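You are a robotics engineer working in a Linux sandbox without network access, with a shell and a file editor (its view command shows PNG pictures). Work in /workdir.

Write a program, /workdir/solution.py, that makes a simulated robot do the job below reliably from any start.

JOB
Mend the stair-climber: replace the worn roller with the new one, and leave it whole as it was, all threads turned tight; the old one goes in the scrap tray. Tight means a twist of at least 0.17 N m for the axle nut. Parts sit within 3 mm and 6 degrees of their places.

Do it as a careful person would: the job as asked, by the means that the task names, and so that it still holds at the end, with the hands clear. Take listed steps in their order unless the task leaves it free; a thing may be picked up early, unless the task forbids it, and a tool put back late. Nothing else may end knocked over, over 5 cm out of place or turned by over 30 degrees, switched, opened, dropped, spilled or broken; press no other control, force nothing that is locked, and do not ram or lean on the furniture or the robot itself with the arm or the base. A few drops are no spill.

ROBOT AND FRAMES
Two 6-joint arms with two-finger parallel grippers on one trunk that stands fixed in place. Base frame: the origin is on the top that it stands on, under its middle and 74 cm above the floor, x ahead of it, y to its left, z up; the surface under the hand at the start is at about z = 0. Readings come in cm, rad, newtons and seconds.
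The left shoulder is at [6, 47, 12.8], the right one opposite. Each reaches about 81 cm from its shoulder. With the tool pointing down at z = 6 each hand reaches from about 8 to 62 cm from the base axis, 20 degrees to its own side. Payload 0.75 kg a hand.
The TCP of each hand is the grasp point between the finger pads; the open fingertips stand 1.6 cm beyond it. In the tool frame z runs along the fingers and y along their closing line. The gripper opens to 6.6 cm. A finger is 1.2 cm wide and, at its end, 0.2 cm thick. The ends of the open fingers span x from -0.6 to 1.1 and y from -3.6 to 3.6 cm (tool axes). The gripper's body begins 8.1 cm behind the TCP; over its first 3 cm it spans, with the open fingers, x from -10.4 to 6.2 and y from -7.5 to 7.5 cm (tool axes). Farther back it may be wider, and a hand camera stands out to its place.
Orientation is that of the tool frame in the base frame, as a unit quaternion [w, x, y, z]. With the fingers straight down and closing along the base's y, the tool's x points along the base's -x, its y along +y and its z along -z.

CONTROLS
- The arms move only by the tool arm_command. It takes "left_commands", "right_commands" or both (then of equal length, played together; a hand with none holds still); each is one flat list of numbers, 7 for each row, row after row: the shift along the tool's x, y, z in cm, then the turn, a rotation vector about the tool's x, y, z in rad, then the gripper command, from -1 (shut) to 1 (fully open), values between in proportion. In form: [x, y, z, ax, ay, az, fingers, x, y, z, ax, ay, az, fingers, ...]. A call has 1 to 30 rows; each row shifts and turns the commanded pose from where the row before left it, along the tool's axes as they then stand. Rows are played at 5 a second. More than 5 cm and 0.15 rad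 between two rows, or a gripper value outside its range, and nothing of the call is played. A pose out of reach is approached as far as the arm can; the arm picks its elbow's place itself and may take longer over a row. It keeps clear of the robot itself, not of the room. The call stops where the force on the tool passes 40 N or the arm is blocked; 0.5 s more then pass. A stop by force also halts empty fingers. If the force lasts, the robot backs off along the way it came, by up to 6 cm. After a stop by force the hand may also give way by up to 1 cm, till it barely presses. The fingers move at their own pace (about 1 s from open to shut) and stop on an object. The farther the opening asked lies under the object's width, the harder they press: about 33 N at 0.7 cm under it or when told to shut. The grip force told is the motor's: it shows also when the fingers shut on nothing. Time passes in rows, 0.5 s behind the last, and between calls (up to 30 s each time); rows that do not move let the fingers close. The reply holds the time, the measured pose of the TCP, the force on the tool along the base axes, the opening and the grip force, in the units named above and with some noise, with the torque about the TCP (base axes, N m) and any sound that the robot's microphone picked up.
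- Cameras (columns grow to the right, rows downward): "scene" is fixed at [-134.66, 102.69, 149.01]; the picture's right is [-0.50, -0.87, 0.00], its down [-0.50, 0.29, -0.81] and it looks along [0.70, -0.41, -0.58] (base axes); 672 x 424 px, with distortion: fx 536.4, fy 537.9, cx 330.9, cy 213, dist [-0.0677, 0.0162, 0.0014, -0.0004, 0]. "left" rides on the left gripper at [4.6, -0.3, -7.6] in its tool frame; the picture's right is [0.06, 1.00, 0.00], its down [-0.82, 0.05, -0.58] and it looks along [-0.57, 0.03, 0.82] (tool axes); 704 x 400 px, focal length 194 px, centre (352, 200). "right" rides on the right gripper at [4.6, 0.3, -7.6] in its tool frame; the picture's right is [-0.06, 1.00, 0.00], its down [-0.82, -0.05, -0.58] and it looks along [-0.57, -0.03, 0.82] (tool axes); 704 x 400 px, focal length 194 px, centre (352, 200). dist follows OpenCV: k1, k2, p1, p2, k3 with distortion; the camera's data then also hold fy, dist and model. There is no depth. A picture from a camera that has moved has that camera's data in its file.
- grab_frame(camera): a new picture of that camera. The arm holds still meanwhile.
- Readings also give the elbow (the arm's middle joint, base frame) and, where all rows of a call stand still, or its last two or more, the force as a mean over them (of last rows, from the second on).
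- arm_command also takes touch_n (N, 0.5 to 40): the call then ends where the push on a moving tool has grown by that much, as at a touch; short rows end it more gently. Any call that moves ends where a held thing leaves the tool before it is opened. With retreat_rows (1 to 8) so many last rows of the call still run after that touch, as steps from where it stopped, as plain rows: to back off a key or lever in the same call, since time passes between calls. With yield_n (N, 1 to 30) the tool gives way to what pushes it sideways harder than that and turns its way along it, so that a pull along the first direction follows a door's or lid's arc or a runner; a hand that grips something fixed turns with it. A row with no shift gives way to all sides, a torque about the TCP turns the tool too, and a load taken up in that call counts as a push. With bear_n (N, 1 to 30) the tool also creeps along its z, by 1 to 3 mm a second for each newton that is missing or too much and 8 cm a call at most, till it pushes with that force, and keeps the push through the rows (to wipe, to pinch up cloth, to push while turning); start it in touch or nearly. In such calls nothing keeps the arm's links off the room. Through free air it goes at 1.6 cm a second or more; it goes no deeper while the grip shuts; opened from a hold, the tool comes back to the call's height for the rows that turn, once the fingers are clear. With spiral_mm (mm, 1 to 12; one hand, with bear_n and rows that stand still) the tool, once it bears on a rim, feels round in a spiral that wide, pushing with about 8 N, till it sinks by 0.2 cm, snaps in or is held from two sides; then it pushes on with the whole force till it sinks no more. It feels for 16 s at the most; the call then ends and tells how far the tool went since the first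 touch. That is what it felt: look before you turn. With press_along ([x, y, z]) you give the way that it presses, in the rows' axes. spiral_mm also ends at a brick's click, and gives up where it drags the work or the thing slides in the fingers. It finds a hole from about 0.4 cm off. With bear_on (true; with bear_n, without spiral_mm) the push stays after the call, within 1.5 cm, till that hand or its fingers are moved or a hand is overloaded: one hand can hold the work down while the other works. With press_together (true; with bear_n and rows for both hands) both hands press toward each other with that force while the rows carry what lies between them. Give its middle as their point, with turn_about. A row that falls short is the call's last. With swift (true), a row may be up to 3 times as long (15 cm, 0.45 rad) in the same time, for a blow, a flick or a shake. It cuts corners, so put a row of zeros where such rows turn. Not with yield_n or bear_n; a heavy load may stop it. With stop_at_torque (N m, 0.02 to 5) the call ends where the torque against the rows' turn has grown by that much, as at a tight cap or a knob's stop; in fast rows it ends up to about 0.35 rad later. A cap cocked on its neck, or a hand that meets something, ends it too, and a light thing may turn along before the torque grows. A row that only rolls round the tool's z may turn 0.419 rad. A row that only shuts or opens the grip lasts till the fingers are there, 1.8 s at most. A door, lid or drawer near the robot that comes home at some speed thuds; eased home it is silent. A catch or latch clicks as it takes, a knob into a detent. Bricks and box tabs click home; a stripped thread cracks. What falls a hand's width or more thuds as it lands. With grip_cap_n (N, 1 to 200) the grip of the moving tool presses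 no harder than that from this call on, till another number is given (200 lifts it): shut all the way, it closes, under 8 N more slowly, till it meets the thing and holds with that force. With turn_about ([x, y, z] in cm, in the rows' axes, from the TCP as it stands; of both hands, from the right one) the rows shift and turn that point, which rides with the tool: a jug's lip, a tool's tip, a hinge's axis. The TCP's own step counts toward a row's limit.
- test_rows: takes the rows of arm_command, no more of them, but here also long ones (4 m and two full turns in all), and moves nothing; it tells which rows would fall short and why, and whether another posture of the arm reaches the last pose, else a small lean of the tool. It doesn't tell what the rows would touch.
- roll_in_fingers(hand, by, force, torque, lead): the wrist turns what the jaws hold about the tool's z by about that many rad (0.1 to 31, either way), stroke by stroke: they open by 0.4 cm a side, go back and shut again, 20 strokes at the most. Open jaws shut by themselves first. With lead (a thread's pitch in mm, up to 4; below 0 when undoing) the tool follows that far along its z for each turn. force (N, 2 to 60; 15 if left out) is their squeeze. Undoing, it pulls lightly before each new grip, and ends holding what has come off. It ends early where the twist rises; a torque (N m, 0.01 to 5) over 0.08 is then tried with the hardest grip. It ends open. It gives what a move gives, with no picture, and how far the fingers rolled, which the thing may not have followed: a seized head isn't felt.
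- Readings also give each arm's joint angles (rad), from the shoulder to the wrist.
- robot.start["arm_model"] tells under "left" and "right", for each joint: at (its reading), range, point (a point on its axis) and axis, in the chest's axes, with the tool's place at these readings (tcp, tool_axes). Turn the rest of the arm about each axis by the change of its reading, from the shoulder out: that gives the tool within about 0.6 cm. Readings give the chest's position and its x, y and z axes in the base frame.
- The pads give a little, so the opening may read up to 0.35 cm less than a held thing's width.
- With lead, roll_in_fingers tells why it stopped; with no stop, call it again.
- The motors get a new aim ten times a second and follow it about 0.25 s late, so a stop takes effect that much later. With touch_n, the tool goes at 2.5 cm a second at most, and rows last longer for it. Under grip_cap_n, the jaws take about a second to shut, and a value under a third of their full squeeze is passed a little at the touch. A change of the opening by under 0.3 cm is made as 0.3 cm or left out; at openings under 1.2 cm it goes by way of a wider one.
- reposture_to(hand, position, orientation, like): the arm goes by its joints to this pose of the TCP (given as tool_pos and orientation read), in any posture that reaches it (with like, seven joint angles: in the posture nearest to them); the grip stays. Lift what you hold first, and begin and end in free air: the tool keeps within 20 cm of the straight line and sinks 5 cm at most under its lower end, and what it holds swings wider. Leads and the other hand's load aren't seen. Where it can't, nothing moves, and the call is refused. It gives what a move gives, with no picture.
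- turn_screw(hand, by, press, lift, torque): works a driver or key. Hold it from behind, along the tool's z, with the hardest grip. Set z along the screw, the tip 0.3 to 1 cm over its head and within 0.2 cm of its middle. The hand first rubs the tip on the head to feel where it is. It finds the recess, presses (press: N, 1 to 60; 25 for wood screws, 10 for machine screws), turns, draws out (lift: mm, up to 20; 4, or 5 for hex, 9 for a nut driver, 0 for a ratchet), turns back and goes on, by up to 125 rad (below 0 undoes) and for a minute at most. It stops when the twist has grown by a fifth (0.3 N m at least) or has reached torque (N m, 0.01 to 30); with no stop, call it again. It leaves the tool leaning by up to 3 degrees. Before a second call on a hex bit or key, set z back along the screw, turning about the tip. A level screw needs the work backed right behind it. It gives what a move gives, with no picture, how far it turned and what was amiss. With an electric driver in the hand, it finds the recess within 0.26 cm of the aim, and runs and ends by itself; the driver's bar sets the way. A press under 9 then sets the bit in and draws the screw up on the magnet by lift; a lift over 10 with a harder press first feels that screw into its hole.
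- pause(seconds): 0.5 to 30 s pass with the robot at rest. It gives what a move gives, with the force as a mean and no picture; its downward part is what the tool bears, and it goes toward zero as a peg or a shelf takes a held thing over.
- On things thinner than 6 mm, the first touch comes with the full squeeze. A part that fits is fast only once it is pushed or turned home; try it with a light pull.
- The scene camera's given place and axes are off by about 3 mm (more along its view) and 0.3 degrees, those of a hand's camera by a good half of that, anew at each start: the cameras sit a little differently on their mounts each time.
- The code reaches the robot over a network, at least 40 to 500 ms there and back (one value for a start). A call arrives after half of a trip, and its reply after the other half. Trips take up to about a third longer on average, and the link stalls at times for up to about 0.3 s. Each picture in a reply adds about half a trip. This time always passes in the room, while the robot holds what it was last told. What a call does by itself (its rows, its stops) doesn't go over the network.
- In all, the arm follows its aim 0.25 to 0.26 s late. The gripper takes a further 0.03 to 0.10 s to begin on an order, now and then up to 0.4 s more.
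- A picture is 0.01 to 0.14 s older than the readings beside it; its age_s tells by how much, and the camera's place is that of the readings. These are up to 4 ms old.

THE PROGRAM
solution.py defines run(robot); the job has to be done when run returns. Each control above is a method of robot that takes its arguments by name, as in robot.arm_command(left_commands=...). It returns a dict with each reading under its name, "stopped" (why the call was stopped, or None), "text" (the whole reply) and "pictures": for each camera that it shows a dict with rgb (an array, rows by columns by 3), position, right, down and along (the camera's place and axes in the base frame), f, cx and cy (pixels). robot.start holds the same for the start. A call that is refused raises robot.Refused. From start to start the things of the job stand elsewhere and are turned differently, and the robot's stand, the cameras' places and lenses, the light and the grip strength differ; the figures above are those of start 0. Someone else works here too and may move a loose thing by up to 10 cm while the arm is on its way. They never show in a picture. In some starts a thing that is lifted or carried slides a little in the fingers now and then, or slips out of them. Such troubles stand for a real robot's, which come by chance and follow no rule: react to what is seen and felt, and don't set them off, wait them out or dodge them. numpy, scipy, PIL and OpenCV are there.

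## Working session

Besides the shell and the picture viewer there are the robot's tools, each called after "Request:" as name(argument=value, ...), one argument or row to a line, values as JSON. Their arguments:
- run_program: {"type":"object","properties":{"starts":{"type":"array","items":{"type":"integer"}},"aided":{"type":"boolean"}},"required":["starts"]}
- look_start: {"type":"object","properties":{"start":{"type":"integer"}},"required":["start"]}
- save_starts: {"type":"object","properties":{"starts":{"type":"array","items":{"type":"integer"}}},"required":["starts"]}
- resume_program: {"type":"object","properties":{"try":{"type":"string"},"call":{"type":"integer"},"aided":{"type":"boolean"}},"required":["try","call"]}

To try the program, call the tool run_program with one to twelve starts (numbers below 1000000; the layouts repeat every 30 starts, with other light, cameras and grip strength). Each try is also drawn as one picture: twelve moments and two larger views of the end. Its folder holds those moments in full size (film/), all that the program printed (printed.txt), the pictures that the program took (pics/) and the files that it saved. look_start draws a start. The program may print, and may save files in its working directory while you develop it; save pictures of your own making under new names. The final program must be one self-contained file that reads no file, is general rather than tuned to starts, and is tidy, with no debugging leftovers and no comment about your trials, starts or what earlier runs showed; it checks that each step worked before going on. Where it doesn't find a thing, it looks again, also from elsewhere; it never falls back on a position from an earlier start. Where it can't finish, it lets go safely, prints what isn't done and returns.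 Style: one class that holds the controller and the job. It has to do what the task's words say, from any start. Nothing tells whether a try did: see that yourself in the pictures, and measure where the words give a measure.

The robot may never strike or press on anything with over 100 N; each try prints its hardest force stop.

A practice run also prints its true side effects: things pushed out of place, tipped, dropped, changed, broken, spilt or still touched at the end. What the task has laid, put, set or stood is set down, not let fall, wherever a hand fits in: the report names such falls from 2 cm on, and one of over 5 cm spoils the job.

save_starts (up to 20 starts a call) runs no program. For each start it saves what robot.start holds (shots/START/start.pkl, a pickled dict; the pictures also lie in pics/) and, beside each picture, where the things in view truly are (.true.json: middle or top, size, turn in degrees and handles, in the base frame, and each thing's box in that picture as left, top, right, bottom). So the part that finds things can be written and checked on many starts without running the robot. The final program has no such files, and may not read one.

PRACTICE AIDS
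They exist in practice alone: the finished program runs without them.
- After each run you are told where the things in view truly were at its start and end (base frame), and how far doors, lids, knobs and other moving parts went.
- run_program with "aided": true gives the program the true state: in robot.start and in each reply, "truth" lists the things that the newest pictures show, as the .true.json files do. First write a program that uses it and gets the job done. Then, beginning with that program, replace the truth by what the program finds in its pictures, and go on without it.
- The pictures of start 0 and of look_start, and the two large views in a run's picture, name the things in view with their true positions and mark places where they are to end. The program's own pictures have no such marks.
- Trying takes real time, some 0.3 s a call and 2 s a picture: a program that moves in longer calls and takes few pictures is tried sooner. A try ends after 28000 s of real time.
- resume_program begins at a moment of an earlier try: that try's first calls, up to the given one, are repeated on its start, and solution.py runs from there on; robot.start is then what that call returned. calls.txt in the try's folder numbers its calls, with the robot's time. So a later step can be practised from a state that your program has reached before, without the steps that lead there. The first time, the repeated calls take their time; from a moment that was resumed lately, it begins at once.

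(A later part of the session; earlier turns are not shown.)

```bash
cd /workdir && sed -n 1010,1545p dev/main.py
```

```text
            view = self.snap()
            if self.calibrate_mount(view) and self.find_climber(view):
                self.travel(downward(self.site[:3, 3] + (0, 0, 19), 1.3))
                views = [view, self.snap()]
                if self.find_climber(views[-1]):
                    break
        else:
            raise RuntimeError("the climber is not to be seen")
        hub = self.site[:3, 3]
        near = [(hub + (0, 0, SAFE), 2.2), (hub + (0, -6, SAFE), 1.3), (hub + (0, 0, SAFE), 0.35)]
        for point, yaw in near + [LOOKOUTS[k] for k in (3, 1, 4, 2)]:
            self.travel(downward(point, yaw))
            views.append(self.snap())
            self.sight(views[-1], (10, 7, 4, 2, 2), learn=True)
        if len(self.sightings) < 4:
            raise RuntimeError("the climber was not seen well enough")
        for view in views:
            view.camera = self.modelled(view.q, self.errors)[0] @ self.mount
        self.map_table(views)
        if not self.find_tray(views):
            self.locate_tray()
        self.raise_walls()
        found = [pose for view in views[::-1] for pose in self.search(view, "roller")]
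        if found:
            self.loose["roller"] = max(found, key=lambda a: sum(apart(a[:3, 3], b[:3, 3]) < 1.5 for b in found))
        else:
            self.locate("roller")
        self.bare |= apart(TABLE, self.loose["roller"][:3, 3]) < 4.5
        self.raise_walls()
        self.plate_place = self.choose_place("plate")[0]

    def touch_cap(self):
        """Sets the nearly shut fingertips on the top of the cap."""
        top = self.site[:3, 3] + (0, 0, PARTS["cap"].seat + PARTS["cap"].height + TIP)
        goal = downward(top, self.seat_yaw("cap")) @ frame((-0.23, 0, 0))
        self.travel(raised(goal, 2.5))
        self.look()
        self.jaws(0.4)
        self.glide(raised(goal, 0.8))
        self.settle(goal, 0.1)
        if not self.touch_down(1.6):
            raise RuntimeError("the cap was not felt")

    def gauge_fingers(self, _):
        """Finds by touch how far the fingertips are from the camera, which a picture tells only roughly."""
        self.touch_cap()
        self.look()
        error = apply(self.tool_pose(), (0, 0, TIP))[2] - PARTS["cap"].seat - PARTS["cap"].height + 0.06
        self.rise(pace=1.0)
        if abs(error) > 0.7:
            raise RuntimeError("the cap was not felt where it is seen")
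        ray = (0.23, 0, TIP) - self.mount[:3, 3]
        shift = frame(-ray * error / ray[2])
        self.mount = shift @ self.mount
        self.sightings = [(q, seen @ inv(shift)) for q, seen in self.sightings]
        self.learn_errors()

    def locate_tray(self):
        views = []
        for point, yaw in (LOOKOUTS[3], ((13, 4, 19), 1.4), ((20, 2, 19), 2.2), *LOOKOUTS[:3]):
            self.travel(downward(point, yaw))
            views.append(self.snap())
            if self.held:
                self.look_in_hand(views[-1])
            if self.find_tray(views):
                return
        raise RuntimeError("the tray is not to be seen")

    # ------------------------------------------------------------------ handling

    @staticmethod
    def grasp(name, pose, yaw, lean=0.0):
        """The tool's pose for holding a part that is at this pose."""
        tips = pose[:3, 3] + (0, 0, PARTS[kind_of(name)].hold + 0.5 * abs(lean))
        return downward(tips, yaw, lean) @ frame((0 if kind_of(name) == "nut" else -0.1, 0, -TIP))

    def straddle(self, name, pose, yaw, find, lean=0.0):
        """Brings the open fingers down around a part; find looks at it and tells its pose."""
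        part = PARTS[kind_of(name)]
        self.jaws(2 * part.radius + 1.5)
        self.travel(raised(self.grasp(name, pose, yaw, lean), max(part.height, 1.6) + 0.8))
        pose = find(pose, True)
        self.glide(self.grasp(name, pose, yaw, lean))
        pose = find(pose, False)
        goal = self.grasp(name, pose, yaw, lean)
        for _ in range(3):
            self.settle(goal, 0.08 if kind_of(name) == "nut" else 0.15)
            miss = self.offset(goal)[0]
            if miss[2] < 0.27:
                break
            self.lift(miss[2] - 0.1)
        if np.linalg.norm(self.offset(goal)[0]) > 0.45:
            raise RuntimeError(f"the fingers did not get around the {name}")
        return pose

    def grip(self, name, pose):
        self.jaws(0)
        if name != "plate":
            pose = frame(pose[:3, 3], (0, 0, yaw_of(self.tool_pose())))
        self.held = Data(name=name, pose=inv(self.tool_pose()) @ pose)
        self.held.pose[1, 3] = 0
        if not self.gripping():
            self.let_go()
            raise RuntimeError(f"the fingers missed the {name}")

    def let_go(self):
        self.relax()
        self.jaws(2 * PARTS[kind_of(self.held.name)].radius + 1.2)
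        self.held = None

    def seat_yaw(self, name):
        """The hand's yaw for a part on the climber: beside the shaft the fingers close across the star's arm."""
        point = (self.site @ self.seat(name))[:3, 3] + (0, 0, 2)
        if name in ("cap", "collar", "plate"):
            yaws = self.bearing(point) + np.radians(np.arange(-150, 151, 15))
            return min(yaws, key=lambda yaw: (0.1 * abs(yaw - self.bearing(point))
                                              - min(self.room(downward(point, yaw), 5, self.walls), 2.5)))
        inward = np.arctan2(*(self.site[:3, 3] - point)[1::-1])
        return min((inward, inward + np.pi), key=lambda yaw: abs(wrap(yaw - self.bearing(point))))

    def height_over_seat(self):
        return (inv(self.site @ self.seat(self.held.name)) @ self.tool_pose() @ self.held.pose)[2, 3]

    def unmount(self, name, height=0.0):
        """Takes a part off the climber, where it sits at this height over its seat."""
        def find(_, learn):
            self.look(learn)
            return raised(self.site @ self.seat(name), height)

        part, seat = PARTS[kind_of(name)], self.site @ self.seat(name)
        if name not in self.tight and (height > 0.3 or kind_of(name) == "nut"):
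            self.mounted.discard(name)
        if kind_of(name) == "nut":
            height = 0.15
            low, high = self.stroke_range(self.grasp(name, seat, 0)[:3, 3])
            yaw = self.bearing(seat[:3, 3]) - np.clip(0, low, high)
            self.unscrew(name, self.straddle(name, raised(seat, height), yaw, find), low, high)
        else:
            self.grip(name, self.straddle(name, raised(seat, height), self.seat_yaw(name), find))
        if name == "cap":
            self.pull_cap()
        self.mounted.discard(name)
        self.loose[name] = frame(seat[:3, 3] * (1, 1, 0), (0, 0, yaw_of(seat)))
        self.rise(part.pin + part.hold + TIP + 1.5, pace=0.6)
        self.look()

    def pull_cap(self):
        start, height = self.command.copy(), self.tool_pose()[2, 3]
        for force in range(4, 36, 3):
            self.play([start - self.push(force)])
            if self.tool_pose()[2, 3] > height + 0.25:
                self.cap_is_fast = False
                return
        self.let_go()
        raise RuntimeError("the cap does not come off")

    def stroke(self, start, end, **options):
        """Takes a new grip on the nut and turns it from one angle of the wrist to another."""
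        self.jaws(3.4)
        self.roll(start)
        self.jaws(0)
        if abs(self.width() - 2.3) > 0.3:
            raise RuntimeError("the fingers missed the nut")
        self.roll(end, **options)

    def unscrew(self, name, seat, low, high):
        """Undoes a nut so that it comes free in the middle of a stroke, and lifts it a little."""
        self.tight.discard(name)
        way = self.thread[name] - (high - low) / 2
        count = int(np.ceil(way / (high - low)))
        for _ in range(count):
            self.stroke(high, high - way / count)
            self.thread[name] -= way / count
            if apply(inv(seat) @ self.tool_pose(), (0, 0, TIP))[2] < 0.3:
                self.jaws(3.4)
                self.lift(0.25)
                self.relax()
        self.mounted.discard(name)
        self.thread[name] = 0
        for _ in range(6):
            self.stroke(high, low)
            self.grip(name, raised(seat, 0.45))
            self.lift(0.5)
            self.look()
            if self.height_over_seat() > 0.8:
                return
            self.touch_down(0.8)
            self.let_go()
        raise RuntimeError("the nut does not come off")

    def pick(self, name):
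        """Takes a part from the table."""
        def find(pose, _):
            fit = self.fit_loose(self.snap(), name, pose)
            if fit.share < (0.4 if apart(fit.pose[:3, 3], pose[:3, 3]) < 0.25 else 0.55):
                raise RuntimeError(f"the {name} is not where it was seen")
            self.loose[name] = fit.pose
            return fit.pose

        pose = self.loose[name]
        wish = self.seat_yaw(name) + yaw_of(pose) - yaw_of(self.site) if name == "plate" else None
        hold = self.choose_hold(name, pose[:3, 3], self.obstacles(but=name), (0, 0.25, -0.25, 0.45, -0.45), wish)
        if hold.room < 0.05:
            raise RuntimeError(f"there is no room to take the {name}")
        self.grip(name, self.straddle(name, pose, hold.yaw, find, hold.lean))
        self.rise(7, pace=1.0)
        self.look_in_hand(self.snap())

    def holding(self, pose, yaw):
        """The tool's pose that holds the part at this pose; a round part is turned to suit the hand's yaw."""
        if yaw is not None:
            pose = frame(pose[:3, 3], (0, 0, yaw_of(downward((0, 0, 0), yaw) @ self.held.pose)))
        return pose @ inv(self.held.pose)

    def park(self):
        """Sets the held part down on the table."""
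        name = self.held.name
        part = PARTS[kind_of(name)]
        for _ in range(4):
            point, yaw = self.choose_place(name)
            self.travel(self.holding(frame(point + (0, 0, 5)), yaw))
            view = self.snap()
            self.look_in_hand(view)
            alike, seen = self.sample(view, np.maximum(likeness("wood", view.image), view.image.min(-1) > 200), TABLE)
            taken = ndimage.binary_opening(seen & (alike < 0.5), disc(1))
            taken &= apart(TABLE, point) < (6.5 if name == "plate" else part.radius + 1)
            if taken.sum() < 6:
                break
            self.bare &= ~ndimage.binary_dilation(taken, disc(2))
        self.glide(self.holding(frame(point + (0, 0, 0.45)), yaw))
        if not self.touch_down(1.8):
            raise RuntimeError("the table was not felt")
        pose = self.tool_pose() @ self.held.pose
        self.loose[name] = frame(pose[:3, 3], (0, 0, yaw_of(pose)))
        self.let_go()
        self.rise(part.height + TIP + 2.5, pace=1.0)
        fit = self.fit_loose(self.snap(), name, self.loose[name])
        if fit.share < 0.55:
            raise RuntimeError(f"the {name} does not stand where it was put")
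        self.loose[name] = fit.pose

    def tray_poses(self):
        """Poses over the tray and in it for the held roller. The hand leans outward as far as reach demands."""
        obstacles, choices = self.obstacles(but="worn"), []
        places = apply(self.tray, box(np.linspace(-4.6, 4.6, 9), (-1.5, 0, 1.5), (0,)))
        tyre = apply(self.held.pose, self.shapes("worn")[0][0])
        for lean in np.radians([0, 10, 20, 28, 35, 40, 45]):
            for place in places:
                goal = downward(place, self.bearing(place), lean)
                goal[:3, 3] += place - apply(goal, tyre).mean(0)
                goal = raised(goal, TRAY.floor - apply(goal, tyre)[:, 2].min())
                back = downward(place, self.bearing(place))[:3, 0] * lean
                poses = [frame(back * share + (0, 0, rise)) @ goal
                         for share, rise in ((8, SAFE - goal[2, 3]), (2, 4.5), (0, 0))]
                room = min(self.room(pose, 6.2, obstacles) for pose in poses)
                if room > 0.6 and all(self.reaches(pose) for pose in poses):
                    choices.append((min(room, 1.5) - 1.2 * lean - 0.02 * apart(place, self.tray[:3, 3]), poses))
            if choices and max(choice[0] for choice in choices) > 1.3 - 1.2 * lean:
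                break
        if not choices:
            raise RuntimeError("the tray is out of reach")
        return max(choices, key=lambda choice: choice[0])[1]

    def scrap(self):
        """Lays the held roller in the tray."""
        for _ in range(4):
            high, over, goal = self.tray_poses()
            self.travel(high)
            self.move(over, rest=2)
            view = self.snap()
            self.look_in_hand(view)
            fit = self.fit_tray(view, self.tray)
            moved = apart(fit.pose[:3, 3], self.tray[:3, 3])
            if fit.share > 0.45 and moved < 1:
                break
            self.move(high)
            self.locate_tray()
        else:
            raise RuntimeError("the tray is not where it was seen")
        self.glide(frame((*gap(fit.pose, self.tray)[:2], 0.6)) @ goal)
        self.touch_down(1.5)
        self.loose["worn"] = frame((*(self.tool_pose() @ self.held.pose)[:2, 3], TRAY.floor))
        self.relax()
        self.jaws(6.2)
        self.held = None
        self.move(over, high, pace=1.5)
        self.jaws(OPEN)
        if not any(self.on_tray(pose[:3, 3], -1.5) for pose in self.search(self.snap(), "worn")):
            raise RuntimeError("the worn roller is not seen in the tray")

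    def over_seat(self, height, yaw):
        """The tool's pose that holds the part level at this height over its seat."""
        name = self.held.name
        return self.holding(raised(self.site @ self.seat(name), height), None if name == "plate" else yaw)

    def line_up(self, yaw):
        """Brings the held part over its pin and down to just above the edge that it has to pass."""
        part = PARTS[kind_of(self.held.name)]
        self.travel(self.over_seat(part.pin - part.seat + 1.3, yaw))
        self.look(learn=True)
        for edge in sorted({part.pin, part.edge}, reverse=True):
            self.glide(self.over_seat(edge - part.seat + 0.3, yaw))
            for _ in range(3):
                self.look()
                goal = self.over_seat(self.height_over_seat(), yaw)
                if np.hypot(*self.offset(goal)[0][:2]) < (0.08 if edge == part.edge else 0.2):
                    break
                self.settle(goal, 0.05)

    def feel_around(self, radius):
        """Circles with the wrist while the part bears on an edge; tells whether it dropped in."""
        centre, height = self.command.copy(), self.tool_pose()[2, 3]
        jacobian = self.offset(self.tool_pose())[1]
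        for half in (0, np.pi):
            commands = []
            for a in half + np.arange(1, 7) * np.pi / 6:
                step = np.zeros(6)
                step[3:] = (radius * np.sin(a) / jacobian[1, 3], radius * np.cos(a) / jacobian[0, 4],
                            0.12 * radius * np.sin(3 * a))
                commands.append(centre + step)
            self.play(commands, rest=0)
            if self.tool_pose()[2, 3] < height - 0.2:
                break
        self.play([centre])
        self.way[3:] = 0
        return self.tool_pose()[2, 3] < height - 0.15

    def sink(self, yaw, depth):
        """Slides the held part down its pin to this height over the seat; tells whether it got there."""
        radius = 0.15
        for _ in range(30):
            height = self.height_over_seat()
            if height < depth + 0.12:
                return True
            if self.heave(-0.5) > -0.15:
                if height < depth + 0.3:
                    return True
                radius += 0.1
                if radius > 0.8:
                    return False
                if not self.feel_around(radius):
                    continue
            radius = 0.15
            if self.height_over_seat() > depth + 0.8 and self.tool_pose()[2, 2] > -np.cos(0.015):
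                self.move(self.over_seat(self.height_over_seat() - 0.4, yaw), pace=0.4, rest=0, free=False)
        return False

    def slide_on(self, name):
        """Slides the held part onto its pin and lets go of it."""
        yaw = self.seat_yaw(name)
        self.line_up(yaw)
        if not self.sink(yaw, 0.3 if name == "cap" else 0):
            raise RuntimeError(f"the {name} does not go on")
        if name == "cap":
            self.press(25)
        else:
            self.touch_down(0.4)
        self.let_go()

    def press(self, most):
        """Presses on the cap harder and harder, till it snaps home or the force reads this much."""
        start, floor = self.command.copy(), self.tool_pose()[2, 3] - 0.5
        for force in np.arange(2, 26, 2.0):
            if self.cap_is_fast or self.reading[self.hand + "_wrist_force"][2] > most or self.tool_pose()[2, 3] < floor:
                break
            self.play([start + self.push(force)])
        self.relax()

    def press_home(self):
        """Presses on the cap's top with the fingertips, which bear more than a grip on its sides."""
        self.touch_cap()
        self.press(34)
        self.rise(SAFE + 1)
        self.jaws(OPEN)
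        if not self.cap_is_fast:
            raise RuntimeError("the cap does not snap home")

    def twist(self):
        return self.reading[self.hand + "_torque"][2]

    def screw_on(self, name):
        """Sets the held nut on its stud and turns it till it is tight."""
        point = self.over_seat(0.6, 0)[:3, 3]
        low, high = self.stroke_range(point)
        self.line_up(self.bearing(point) - low)
        if not self.touch_down(0.8):
            raise RuntimeError("the stud was not felt")
        self.roll(high)
        self.look()
        miss = inv(self.site @ self.seat(name)) @ self.tool_pose() @ self.held.pose
        if np.hypot(*miss[:2, 3]) > 0.2:
            self.roll(low)
            raise RuntimeError("the nut did not catch")
        self.let_go()
        excess = self.tool_pose()[2, 3] - TIP - PARTS["nut"].seat - 0.9
        if excess > 0.2:
            self.glide(raised(self.tool_pose(), -excess))
            self.relax()
        thread, free = self.thread, [0.03]
        thread[name] = high - low
        while thread[name] < THREAD - 4:
            sweep = min(high - low, THREAD - 3.9 - thread[name])
            self.stroke(low, low + sweep, stop_at_torque=0.2)
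            if self.reading["stopped"]:
                break
            free.append(self.twist())
            thread[name] += sweep
        turned, snug = thread[name], None
        while turned < THREAD + 25:
            if self.command[5] > high - 0.25:
                self.stroke(low, low + 0.1)
            step = 0.25 if snug is None else 0.08
            self.roll(self.command[5] + step)
            turned += step
            thread[name] = min(turned, THREAD)
            twist = self.twist() - np.median(free)
            if twist < 0.1:
                snug = None
                free.append(self.twist())
            elif snug is None:
                snug = turned
            if twist > TWIST or (snug and turned > snug + 0.7 and twist > 0.2):
                self.relax()
                self.jaws(3.6)
                if turned < THREAD - 12:
                    raise RuntimeError("the nut is cocked")
                self.tight.add(name)
                return
        raise RuntimeError("the nut does not get tight")

    # ----------------------------------------------------------------------- job

    def take_off(self, name, again):
        if not self.held:
            height = self.on_pin(name) if again else 0.0
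            if height is not None:
                self.unmount(name, height)
            else:
                self.locate(name)
                if self.on_tray(self.loose[name][:3, 3], 0) == (name == "worn"):
                    return
                self.pick(name)
        if name == "worn":
            self.scrap()
        else:
            self.park()

    def put_on(self, name, again):
        if not self.held:
            height = self.on_pin(name) if again else None
            if height is None:
                if again:
                    self.locate(name)
                self.pick(name)
            elif height > 0.42 or name in self.thread.keys() - self.tight:
                self.unmount(name, height)
        if abs(self.lean()) > 0.15:
            self.park()
            self.pick(name)
        if self.held:
            if kind_of(name) == "nut":
                self.screw_on(name)
            else:
                self.slide_on(name)
            self.mounted.add(name)
            self.rise(max(PARTS[kind_of(name)].seat + 5.5, 11), pace=1.0)
            if not self.is_seated(self.look(), name):
                raise RuntimeError(f"the {name} is not in its place")
        if name == "cap" and not self.cap_is_fast:
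            self.press_home()
        self.loose.pop(name, None)

    def square_up(self, _):
        """Turns the star back to where it stood: the nuts' twist drags it to the end of its play."""
        def find(*_):
            self.look()
            return self.site @ self.seat("plate")

        self.straddle("plate", self.site @ self.seat("plate"), self.seat_yaw("plate"), find)
        self.jaws(0)
        for _ in range(5):
            self.look()
            if abs(yaw_of(self.star)) < 0.009:
                break
            self.roll(self.command[5] + 0.8 * yaw_of(self.star))
        self.relax()
        self.jaws(4.5)
        self.rise(13, pace=1.0)

    def recover(self):
        """Gets the hand clear after a trouble."""
        if self.held and not self.gripping():
            name, self.held = self.held.name, None
            self.loose[name] = frame((*self.tool_pose()[:2, 3], 0), (0, 0, yaw_of(self.loose.get(name, self.site))))
        if not self.held and self.opening == 0:
            self.relax()
            self.jaws(self.width() + 1.2)
        self.rise(pace=1.0)

    def persist(self, task, step):
        """Tries a step till it works; tells whether it did."""
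        for attempt in range(6):
            try:
                if attempt:
                    self.recover()
                step(attempt > 0)
                return True
            except (RuntimeError, self.robot.Refused) as trouble:
                print(f"{task}: {trouble}")
        return False

    def withdraw(self, again):
        """Sets down what the hand still holds and draws it back."""
        if self.held and not again:
            self.park()
        elif self.held:
            self.touch_down(SAFE)
            self.let_go()
        self.travel(downward(*LOOKOUTS[1]))

    def mend(self):
        steps = [("find the things", self.survey), ("gauge the fingers", self.gauge_fingers)]
        steps += [(f"take off the {name}", partial(self.take_off, name)) for name in TAKE_OFF]
        steps += [(f"put on the {name}", partial(self.put_on, name)) for name in PUT_ON]
        steps.insert(-2, ("square up the star", self.square_up))
        while steps and self.persist(*steps[0]):
            steps.pop(0)
        self.persist("draw back", self.withdraw)
        print("Not done: " + ", ".join(task for task, _ in steps) if steps else "The stair-climber is mended.")


def run(robot):
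    Mender(robot).mend()
```

```bash
cd /workdir && sed -n 1,45p runs/025_start10/log.txt | cut -c1-260; echo ...; sed -n 128,200p runs/025_start10/log.txt | cut -c1-260
```

```text
[3] find_climber (_) -> True 
[5] find_climber (_) -> True 
[20] find_tray ((_,_,_,_)) -> True 
[20] choose_place (plate) -> ([ 19.5 -17.5   0. ],1.14) 
[20] survey (False) -> None 
[20] STATE survey real 31 clock 34.8
[29] touch_down (1.60) -> True tip [ 0.03  0.13 11.55] ax [-0.1 -0.2] j6 -0.07 lag [ 0 15 -6  3  4 -2] F [-2.4, -2.9, 0.3] Tz 0.01 w 0.5
[29] touch_cap () -> None tip [ 0.03  0.13 11.55] ax [-0.1 -0.2] j6 -0.07 lag [ 0 15 -6  3  4 -2] F [-2.4, -2.9, 0.3] Tz 0.01 w 0.5
[31] gauge_fingers (False) -> None tip [ 0.21  0.26 12.68] ax [-0.1 -0.3] j6 -0.07 lag [ 0  8 -5  4  2 -2] F [-7.4, -13.7, -4.6] Tz -0.03 w 0.5
[40] straddle (cap,[26.92 -0.69  9.3 ],1.15,_) -> [26.92 -0.75  9.3 ] tip [-0.01  0.11  9.75] ax [ 0.1 -0. ] j6 -0.07 lag [ -3 -34  13   8  -7  -8] F [6.6, 15.7, 1.2] Tz 0.0 w 4.3
[41] grip (cap,[26.92 -0.75  9.3 ]) -> None tip [0.05 0.08 9.76] ax [0.1 0.1] j6 -0.08 lag [ -1 -33  12   7  -6  -6] F [5.0, 10.2, 1.2] Tz 0.0 w 2.65 PART [ 0.1 -0.   0. ] [-0. -0.]
[43]   ! arm_command {} ['heard: pop']
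[43] pull_cap () -> None tip [ 0.01  0.18 11.22] ax [0.5 1.7] j6 -0.08 lag [ -1 -33   1   4  -5  -6] F [0.6, 1.3, -4.5] Tz 0.05 w 2.65 PART [-0.2  1.  14.6] [-0.5 -1.6]
[46]   held cap [ 0.8  0.1 20.6] [-0.  -0.1]
[46] choose_place (cap) -> ([ 30.5 -13.5   0. ],0.15) 
[49]   held cap [ 0.8  0.1 20.7] [ 0.  -0.2]
[56] touch_down (1.80) -> True tip [  3.9  -12.69   0.6 ] ax [-0.  -0.5] j6 0.71 lag [-1 23  6 -1 -1 -1] F [1.5, 2.8, 13.7] Tz 0.05 w 2.65
[61] take_off (cap,False) -> None 
[61] STATE take_offcap real 83 clock 88.9
[70] straddle (collar,[26.92 -0.75  8.2 ],1.15,_) -> [26.89 -0.82  8.2 ] tip [-0.01  0.12  8.61] ax [ 0.1 -0.3] j6 -0.08 lag [ -3 -28  15   7 -12  -9] F [4.4, 10.8, 1.8] Tz 0.0 w 4.56
[71] grip (collar,[26.89 -0.82  8.2 ]) -> None tip [0.07 0.11 8.55] ax [ 0.2 -0.1] j6 -0.08 lag [ -2 -26   9   6  -4  -4] F [1.5, 4.7, 0.4] Tz 0.03 w 2.79 PART [ 0.2 -0.1  0. ] [-0. -0.]
[74]   held collar [ 0.1  0.3 19.1] [0.9 0.3]
[74] choose_place (collar) -> ([15.5 -7.   0. ],2.65) 
[77]   held collar [-0.2  0.3 19.2] [1.1 0.3]
[84] touch_down (1.80) -> True tip [-11.31  -6.42   0.51] ax [ 0.8 -1.1] j6 -1.37 lag [  0  24   3  11   0 -11] F [-1.1, -4.8, 8.0] Tz 0.02 w 2.79
[89] take_off (collar,False) -> None 
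[89] STATE take_offcollar real 124 clock 126.5
[89] stroke_range ([32.12 -0.86  9.4 ]) -> (-2.85,2.85) 
[97] straddle (nut0,[32.12 -0.86  7.35],1.06,_) -> [32.05 -0.88  7.35] tip [5.23 0.05 7.98] ax [ 0.3 -0.6] j6 -0.08 lag [  2 -27  13   6 -15  -4] F [7.9, 14.1, 1.1] Tz 0.0 w 3.89
[121]   ! arm_command {} ['stopped in row 2 (right hand): the held thing left the tool; the commanded pose is now the measured one']
[121]   X unscrew (nut0,[32.05 -0.88  7.35],-2.85,2.85) RuntimeError('stopped in row 2 (right hand): the held thing left the tool; the commanded pose is now the measured one')
[121]   X take_off (nut0,False) RuntimeError('stopped in row 2 (right hand): the held thing left the tool; the commanded pose is now the measured one')
[124] recover () -> None 
[127] on_pin (nut0) -> 0.45 
[127] stroke_range ([32.02 -0.96  9.4 ]) -> (-2.85,2.85) 
[137] straddle (nut0,[32.02 -0.96  7.35],1.06,_) -> [31.94 -1.02  7.35] tip [ 5.06 -0.04  7.91] ax [-0.3  0.1] j6 -0.08 lag [  0 -37  18   2  -8 -22] F [9.3, 15.7, 0.7] Tz 0.02 w 3.91
[146] grip (nut0,[31.94 -1.02  7.8 ]) -> None tip [ 5.02 -0.1   8.43] ax [0.1 0.6] j6 -2.82 lag [ -1 -21   7   3   0 -26] F [9.5, 16.7, 1.0] Tz 0.01 w 2.37 PART [-0.   0.1  6. ] [0. 0.]
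[149]   held nut0 [ 6.2  0.2 21.9] [ 0.9 -0.2]
[149] unscrew (nut0,[31.94 -1.02  7.35],-2.85,2.85) -> None tip [ 4.52 -0.63  9.17] ax [0.2 2. ] j6 -2.83 lag [  1 -32   7  -1  -6 -24] F [4.8, 8.8, -1.3] Tz 0.02 w 2.37 PART [-1.  -0.6 13.9] [ 0.4 -1.2]
[152]   held nut0 [ 6.4  0.2 21.5] [ 1.3 -0.3]
[152] choose_place (nut0) -> ([  8. -18.   0.],1.50) 
[155]   held nut0 [ 6.2  0.  21.7] [ 1.4 -0.2]
[161] touch_down (1.80) -> True tip [-18.54 -16.82   0.93] ax [ 0.1 -1.4] j6 -0.08 lag [-10  17  19  14   0 -41] F [1.3, -2.4, 18.9] Tz 0.02 w 2.37
[166] take_off (nut0,True) -> None 
[166] STATE take_offnut0 real 377 clock 260.0
...
[506] is_seated (_,plate) -> True 
[506] put_on (plate,False) -> None 
[506] STATE put_onplate real 1189 clock 756.0
[516] straddle (nut0,[  8.1  -18.01   0.34],1.50,_) -> [  8.11 -17.6    0.43] tip [-18.58 -17.08   0.92] ax [-0.2  0.2] j6 -0.09 lag [-12  -2  22  18   2 -44] F [-0.4, 1.3, 3.9] Tz 0.02 w 3.91
[517] grip (nut0,[  8.11 -17.6    0.43]) -> None tip [-18.59 -17.09   0.9 ] ax [-0.2  0.2] j6 -0.09 lag [-13  -2  22  18   2 -44] F [-0.3, -0.2, 6.4] Tz -0.03 w 2.31
[520]   held nut0 [-0.6  0.2 21.1] [0.3 0.3]
[520] stroke_range ([32.02 -0.75  9.91]) -> (-2.85,2.85) 
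[523]   held nut0 [-0.6  0.1 21. ] [0.7 0.4]
[528]   held nut0 [-0.8  0.  20.6] [1.  0.6]
[535]   held nut0 [-0.7  0.1 20.4] [1.2 0.7]
[535] line_up (3.91) -> None tip [5.28 0.09 8.25] ax [0.6 0.1] j6 -2.92 lag [  6  -6  20  16  -6 -18] F [-0.5, -4.3, 0.3] Tz 0.0 w 2.31 PART [ 0.6 -0.2  6.1] [0.7 0.2]
[537] touch_down (0.80) -> True tip [5.32 0.16 8.2 ] ax [0.7 0.3] j6 -2.92 lag [  7  15  20  16  -2 -18] F [1.6, -2.6, 8.1] Tz 0.1 w 2.31 PART [1.  0.4 5.6] [0.7 0. ]
[540]   held nut0 [-2.1 -0.  20.3] [0.9 0.8]
[585]   ! arm_command {} ['stopped in row 1 (right hand): the held thing left the tool; the commanded pose is now the measured one']
[585]   X screw_on (nut0) RuntimeError('stopped in row 1 (right hand): the held thing left the tool; the commanded pose is now the measured one')
[585]   X put_on (nut0,False) RuntimeError('stopped in row 1 (right hand): the held thing left the tool; the commanded pose is now the measured one')
[588] recover () -> None 
[591] on_pin (nut0) -> 0.18 
[591] stroke_range ([32.12 -0.76  9.4 ]) -> (-2.85,2.85) 
[600] straddle (nut0,[32.12 -0.76  7.35],1.06,_) -> [32.11 -0.77  7.35] tip [5.22 0.03 8.  ] ax [-0.3 -0.1] j6 -0.07 lag [ -3 -36  21   1 -10 -29] F [9.4, 16.9, 2.1] Tz 0.03 w 3.82
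[608]   ! arm_command {} ['stopped in row 9 (right hand): the held thing left the tool; the commanded pose is now the measured one']
[608]   X unscrew (nut0,[32.11 -0.77  7.35],-2.85,2.85) RuntimeError('stopped in row 9 (right hand): the held thing left the tool; the commanded pose is now the measured one')
[608]   X put_on (nut0,True) RuntimeError('stopped in row 9 (right hand): the held thing left the tool; the commanded pose is now the measured one')
[611] recover () -> None 
[614] on_pin (nut0) -> 0.47 
[614] stroke_range ([32.08 -0.81  9.4 ]) -> (-2.85,2.85) 
[624] straddle (nut0,[32.08 -0.81  7.35],1.06,_) -> [32.   -0.84  7.35] tip [5.16 0.01 8.07] ax [-0.1  0.2] j6 -0.08 lag [ -1 -43  14   6  -1 -26] F [7.0, 11.9, -1.1] Tz 0.02 w 3.86
[628]   ! arm_command {} ['stopped in row 11 (right hand): the held thing left the tool; the commanded pose is now the measured one']
[628]   X unscrew (nut0,[32.   -0.84  7.35],-2.85,2.85) RuntimeError('stopped in row 11 (right hand): the held thing left the tool; the commanded pose is now the measured one')
[628]   X put_on (nut0,True) RuntimeError('stopped in row 11 (right hand): the held thing left the tool; the commanded pose is now the measured one')
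[631] recover () -> None 
[634] on_pin (nut0) -> 0.29 
[634] stroke_range ([31.97 -0.9   9.4 ]) -> (-2.85,2.85) 
[646] straddle (nut0,[31.97 -0.9   7.35],1.06,_) -> [31.94 -0.93  7.35] tip [ 5.1  -0.05  8.03] ax [-0.1  0.6] j6 -0.08 lag [ -3 -53  13   5  -8 -23] F [9.4, 15.5, 0.7] Tz 0.02 w 3.86
[665]   X unscrew (nut0,[31.94 -0.93  7.35],-2.85,2.85) RuntimeError('the fingers missed the nut')
[665]   X put_on (nut0,True) RuntimeError('the fingers missed the nut')
[668] recover () -> None 
[671] on_pin (nut0) -> 0.68 
[671] stroke_range ([31.94 -0.76  9.4 ]) -> (-2.85,2.85) 
[680] straddle (nut0,[31.94 -0.76  7.35],1.06,_) -> [31.92 -0.74  7.35] tip [5.02 0.12 7.77] ax [-0.3 -0.6] j6 -0.08 lag [ -5 -27  25   1 -14 -25] F [-7.9, -12.6, -2.2] Tz -0.03 w 3.91
[693] grip (nut0,[31.92 -0.74  7.8 ]) -> None tip [5.13 0.14 8.08] ax [ 0.3 -0.2] j6 -2.81 lag [ -5 -38  15   5  -5 -35] F [5.0, 9.1, 1.4] Tz -0.06 w 2.37 PART [ 0.3 -0.4  6. ] [0. 0.]
[696]   held nut0 [ 4.9 -0.  17.5] [1.1 0.6]
[696] unscrew (nut0,[31.92 -0.74  7.35],-2.85,2.85) -> None tip [ 4.78 -0.3   8.65] ax [0.2 0.8] j6 -2.82 lag [ -5 -62  21   5 -10 -26] F [4.9, 8.4, -2.9] Tz 0.03 w 2.37 PART [ 0.5  0.7 13.1] [ 1.  -0.6]
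[699]   held nut0 [ 4.8 -0.  17.6] [1.2 0.6]
[699] stroke_range ([32.51 -0.99  9.55]) -> (-2.85,2.85) 
[702]   held nut0 [ 4.8 -0.1 17.6] [1.2 0.7]
[708]   held nut0 [ 4.8 -0.  17.2] [1.4 0.9]
[716]   held nut0 [ 4.8  0.  17.1] [1.4 0.9]
[724]   held nut0 [ 4.9 -0.2 16.9] [1.4 1.2]
[724] line_up (3.90) -> None tip [ 4.86 -0.46  7.98] ax [0.1 0.1] j6 -2.90 lag [  8 -22  20  24  -1 -24] F [0.2, -7.8, -1.5] Tz 0.02 w 2.35 PART [ 0.5 -0.1  7. ] [ 1.8 -0.1]
[726] touch_down (0.80) -> True tip [ 4.86 -0.44  7.98] ax [0.  0.2] j6 -2.90 lag [  9 -17  21  23  -2 -24] F [3.8, -2.9, 4.9] Tz 0.04 w 2.35 PART [0.5 0.  6.9] [ 1.8 -0.1]
[729]   held nut0 [ 4.8  0.  17.1] [1.2 1.1]
[751]   ! arm_command {'stop_at_torque': 0.2} ['stopped in row 4 (right hand): the held thing left the tool; the commanded pose is now the measured one']
[772]   X screw_on (nut0) RuntimeError('the fingers missed the nut')
[772]   X put_on (nut0,True) RuntimeError('the fingers missed the nut')
[775] recover () -> None 
[779] on_pin (nut0) -> 0.22 
[779] stroke_range ([32.01 -0.78  9.4 ]) -> (-2.85,2.85) 
[788] straddle (nut0,[32.01 -0.78  7.35],1.06,_) -> [31.92 -0.77  7.35] tip [5.06 0.05 7.76] ax [ 0.1 -0.1] j6 -0.08 lag [ -5 -39   5   1  -1 -21] F [6.3, 9.9, 2.8] Tz 0.0 w 3.86
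[817] grip (nut0,[31.92 -0.77  7.8 ]) -> None tip [5.35 0.11 8.12] ax [0.6 0.3] j6 -2.83 lag [ -3 -37  14   6  -1 -24] F [1.0, 1.5, 1.4] Tz -0.06 w 2.33 PART [ 1.1 -1.4  6. ] [ 0. -0.]
[819]   held nut0 [ 4.8  0.2 19.8] [2.2 0.3]
[819] unscrew (nut0,[31.92 -0.77  7.35],-2.85,2.85) -> None tip [ 4.63 -0.34  8.63] ax [0.5 1.2] j6 -2.83 lag [ -6 -65   9   2  -3 -24] F [4.9, 9.6, -2.9] Tz 0.02 w 2.33 PART [-0.3  0.4 10.6] [ 1.4 -0. ]
[822]   held nut0 [ 4.9  0.2 19.7] [2.3 0.3]
[822] stroke_range ([32.5  -0.97  9.75]) -> (-2.85,2.85) 
[825]   held nut0 [ 5.   0.1 19.5] [2.2 0.4]
[831]   held nut0 [ 4.8  0.1 19.8] [2.5 0.2]
[837]   held nut0 [ 4.8  0.2 19.8] [2.8 0.2]
[842]   held nut0 [ 4.8  0.2 19.7] [3.  0.2]
[842] line_up (3.90) -> None tip [ 4.73 -0.45  8.28] ax [3.5 1.3] j6 -2.90 lag [ -7 -30  21   2  -3 -25] F [-4.1, -5.1, 0.5] Tz 0.0 w 2.33 PART [-0.4  0.2  7.5] [-1.2  0.6]
[844] touch_down (0.80) -> True tip [ 4.72 -0.46  8.29] ax [3.4 1.2] j6 -2.90 lag [ -7 -24  23   1  -6 -25] F [-3.7, -6.3, 2.4] Tz 0.0 w 2.33 PART [-0.5  0.2  7.5] [-1.1  0.7]
[847]   held nut0 [ 4.3  0.3 19.5] [2.7 0.3]
[868]   X screw_on (nut0) RuntimeError('the fingers missed the nut')
[868]   X put_on (nut0,True) RuntimeError('the fingers missed the nut')
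```

```bash
cd /workdir && cat dev/wrap.py | head -100; head -c 2500 runs/025_start10/raw.txt
```

```text
# ======================= development harness (not part of the final program)
import pickle as _pk, time as _time, os as _os, traceback as _tb, sys as _sys
np.set_printoptions(suppress=True, linewidth=200, precision=2)
rad = np.radians
class _Rec:
    def __init__(s, robot):
        s._r = robot; s.start = robot.start; s.Refused = robot.Refused; s.n = 0; s.log = open('log.txt', 'w'); s.raw = open('raw.txt', 'w'); s.truth = robot.start.get('truth'); s.t0 = _time.time(); s.m = None; s.clock = robot.start['clock']
    def say(s, *a): print(f'[{s.n}]', *a, file=s.log, flush=True)
    def __getattr__(s, name):
        def call(**kw):
            r = getattr(s._r, name)(**kw); s.n += 1
            if r.get('truth'): s.truth = r['truth']
            if name not in ('grab_frame',):
                s.clock = r.get('clock', s.clock)
                known = ('clock', 'left', 'right_', 'right joints', 'chest', 'head', 'stops so')
                extra = [l for l in r['text'].split('\n') if not l.startswith(known)]
                if extra or r['stopped'] or name != 'arm_command': s.say('  !', name, {k: v for k, v in kw.items() if 'commands' not in k}, extra)
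            return r
        return call
def say(*a): REC.say(*a)
def truth(name): return [(t['centre'], t['yaw'], t['tilt']) for t in (REC.truth or []) if name in t['name'] and 'centre' in t]
def _state(m): return {k: v for k, v in vars(m).items() if k not in ('robot', 'reading')}
def _line(m):
    p = m.tool_pose(); r = m.reading; h = m.hand; s = p if m.site is None else inv(m.site) @ p
    t = f"tip {apply(s, (0, 0, TIP))} ax {np.degrees(s[:2, 2]).round(1)} j6 {m.q[5]:.2f} lag {np.round((m.command - m.q) * 1e3).astype(int)} F {r[h + '_wrist_force']} Tz {r[h + '_torque'][2]} w {r[h + '_width']}"
    if m.held:
        q = inv(m.site @ m.seat(m.held.name)) @ p @ m.held.pose
        if np.hypot(*q[:2, 3]) < 2: t += f" PART {(q[:3, 3] * 10).round(1)} {np.degrees(q[:2, 2]).round(1)}" + (f" yaw {np.degrees(yaw_of(q)):.1f}" if m.held.name == 'plate' else '')
    return t
def _short(x):
    if isinstance(x, np.ndarray): return str(x[:3, 3]) if x.shape == (4, 4) else str(x) if x.size < 7 else '..'
    if isinstance(x, (float, np.floating)): return f'{x:.2f}'
    if isinstance(x, (list, tuple)): return '(' + ','.join(_short(v) for v in x[:4]) + ')'
    if isinstance(x, (str, int, bool, np.bool_)) or x is None: return str(x)
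    return '_'
def harness(robot):
    global REC
    REC = _Rec(robot); _os.makedirs('v', exist_ok=True)
    snap0, send0, fit0 = Mender.snap, Mender.send, Mender.fit
    def snap(self):
        v = snap0(self); d = dict(vars(v)); d['image'] = None; d['mask'] = None
        cv2.imwrite(f'v/{REC.n:04d}.png', v.image.astype('u1')[..., ::-1])
        st = _state(self); st.pop('sightings'); st.pop('walls'); st.pop('mast'); st['bare'] = None if self.bare is None else np.packbits(self.bare)
        _pk.dump(dict(view=d, state=st, truth=REC.truth), open(f'v/{REC.n:04d}.pkl', 'wb'))
        return v
    def send(self, rows, **o):
        try: return send0(self, rows, **o)
        finally:
            f = _sys._getframe(1); names = []
            while f and len(names) < 4:
                if f.f_code.co_name not in ('play', 'traced'): names.append(f.f_code.co_name)
                f = f.f_back
            print(f'[{REC.n}] {REC.clock}', '<'.join(names[:3]), _line(self), file=REC.raw, flush=True)
    def fit(self, view, shapes, prior, *a, **k):
        f = fit0(self, view, shapes, prior, *a, **k); who = _sys._getframe(1).f_code.co_name
        if _sys._getframe(2).f_code.co_name != 'search' and who not in ('find_climber',):
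            g = gap(f.pose, prior); print(f'[{REC.n}]    fit {who} {f.share:.2f} {f.count} d {(g[:3] * 10).round(1)} {np.degrees(g[3:]).round(1)}', file=REC.raw, flush=True)
        return f
    Mender.snap, Mender.send, Mender.fit = snap, send, fit
    def trace(name, state):
        f0 = getattr(Mender, name)
        def traced(self, *a, **k):
            try: r = f0(self, *a, **k)
            except Exception as e:
                say('  X', name, _short(a), repr(e)[:150]); raise
            if name == 'look_in_hand': say('  held', self.held.name, (self.held.pose[:3, 3] * 10).round(1), np.degrees(self.held.pose[:2, 2]).round(1))
            else: say(name, _short(a), '->', _short(r), _line(self) if state else '')
            if name in ('survey', 'take_off', 'put_on'): save_state(self, name + (a[0] if name != 'survey' else ''))
            return r
        setattr(Mender, name, traced)
    for name in TRACE.split():
        if hasattr(Mender, name.rstrip('*')): trace(name.rstrip('*'), name.endswith('*'))
    return REC
TRACE = '''survey take_off put_on find_climber find_tray locate locate_tray choose_place stroke_range straddle* grip* unscrew* pull_cap* look_in_hand
 scrap on_pin tray_poses line_up* feel_around* sink* press* press_home* screw_on* is_seated touch_down* recover square_up* gauge_fingers* touch_cap*'''
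def save_state(m, tag):
    _pk.dump((REC.n, _state(m)), open(f'state_{tag}.pkl', 'wb')); say('STATE', tag, 'real', round(_time.time() - REC.t0), 'clock', m.reading['clock'])
def load_state(robot, path):
    m = Mender(robot) if 'arm_model' in robot.start and 'left' in robot.start.get('pictures', {}) else Mender.__new__(Mender)
    n, d = _pk.load(open(path, 'rb')); vars(m).update(d); m.robot = robot; m.reading = robot.start; REC.n = n
    return m
_run0 = run
def run(robot):
    try: _run0(harness(robot))
    except Exception as e:
        say(_tb.format_exc()); print('ENDED', repr(e)[:200])
[1] 3.5 _play<move<survey tip [23.85 47.1  24.32] ax [ 0.3 -1. ] j6 -0.03 lag [ 23  -6  -1 -17   8  21] F [6.6, 0.8, 4.8] Tz -0.02 w 6.59
[2] 6.4 _play<move<travel tip [20.07 -8.86 24.  ] ax [ 0.2 -0.7] j6 0.22 lag [ -1 -26   9   8  -5  -8] F [5.4, 11.7, 5.0] Tz -0.01 w 6.59
[3]    fit sight 0.82 213 d [ 0. -0.  0.] [ 0.   0.  -0.1]
[4] 9.4 _play<move<travel tip [ 0.1   0.03 17.41] ax [ 0.4 -0. ] j6 -0.12 lag [-6  8 -3 10  5 -6] F [-7.7, -16.8, -6.6] Tz -0.07 w 6.59
[5]    fit sight 0.93 409 d [ 0.  0. -0.] [ 0.  -0.  -0.1]
[6] 12.8 _play<move<travel tip [-0.02 -0.05 12.79] ax [-0.3 -0.5] j6 -1.04 lag [ -5 -28   1   9   2  -8] F [7.8, 17.4, 2.6] Tz -0.02 w 6.59
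[7]    fit sight 0.88 477 d [-0.1 -0.8  0.3] [-0.3 -0.2  0.1]
[8] 14.3 _play<move<rise tip [ 0.05 -0.08 13.69] ax [-0.5 -0.1] j6 -1.04 lag [ -4 -27  -1   8  -1  -8] F [-1.3, -1.9, -6.5] Tz -0.05 w 6.59
[9] 17.1 _play<move<travel tip [-0.41 -6.03 13.35] ax [ 0.1 -0.3] j6 -0.20 lag [ -4 -29  10   3  -6  -1] F [6.6, 11.5, 0.8] Tz 0.1 w 6.59
[10]    fit sight 0.92 329 d [-5.4 -0.1  0.4] [0.  0.3 0.3]
[11] 20.1 _play<move<travel tip [ 0.04 -0.04 13.88] ax [0.1 0.1] j6 0.74 lag [ 0  4  7 10 -7  0] F [-6.7, -14.6, -5.5] Tz 0.02 w 6.59
[12]    fit sight 0.89 466 d [0.1 0.8 0.2] [ 0.4 -0.1  0.2]
[13] 23.1 _play<move<travel tip [-11.91  -1.78  19.86] ax [-0.1 -0.6] j6 1.50 lag [  0 -28  -1  10   5   3] F [2.2, 10.6, -0.7] Tz -0.02 w 6.59
[14]    fit sight 0.88 202 d [1.8 3.1 0.7] [ 0.5 -0.1  0.1]
[15] 26.2 _play<move<travel tip [ -8.06 -21.73  24.78] ax [-0.  1.] j6 1.02 lag [ -6 -16   9   2   4 -12] F [3.6, 8.1, 3.8] Tz -0.06 w 6.59
[16]    fit sight 0.91 198 d [ 0.8 -0.2  1.5] [-0.4  0.1 -0.3]
[17] 29.1 _play<move<travel tip [  0.43 -29.55  27.48] ax [0.  0.6] j6 0.29 lag [ 5 14 -8 -6  6  0] F [-5.8, -2.8, -7.5] Tz -0.04 w 6.59
[18]    fit sight 0.85 195 d [-0.8  0.7 -3.3] [-0.   0.3 -0. ]
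[19] 34.8 _play<move<travel tip [-12.08 -17.61  24.59] ax [0.5 0.2] j6 -1.80 lag [ -6  18  -8   5  -3 -15] F [-1.5, -8.0, -4.4] Tz -0.03 w 6.59
[20]    fit sight 0.90 267 d [ 1.8 -2.2  0.2] [-0.6  0.1 -0.2]
[20]    fit fit_tray 0.92 11 d [-2.2 -7.6 -0.1] [-0.  0.  1.]
[20]    fit fit_tray 0.95 39 d [-5.3 -8.3 -0.1] [-0. -0. -0.]
[20]    fit fit_tray 0.95 106 d [-5.8 -8.5 -1.3] [-0.1 -0.   0.5]
[20]    fit fit_tray 1.00 40 d [-6.7 -7.6 -0.2] [-0.  0. -0.]
[20]    fit fit_tray 0.92 98 d [ -4.2 -10.9   2.1] [ 0.2 -0.1  0.3]
[20]    fit fit_tray 0.84 114 d [-0.4 -8.7  2.4] [ 0.3 -0.2  0.2]
[20]    fit fit_tray 0.97 95 d [-1.9
```

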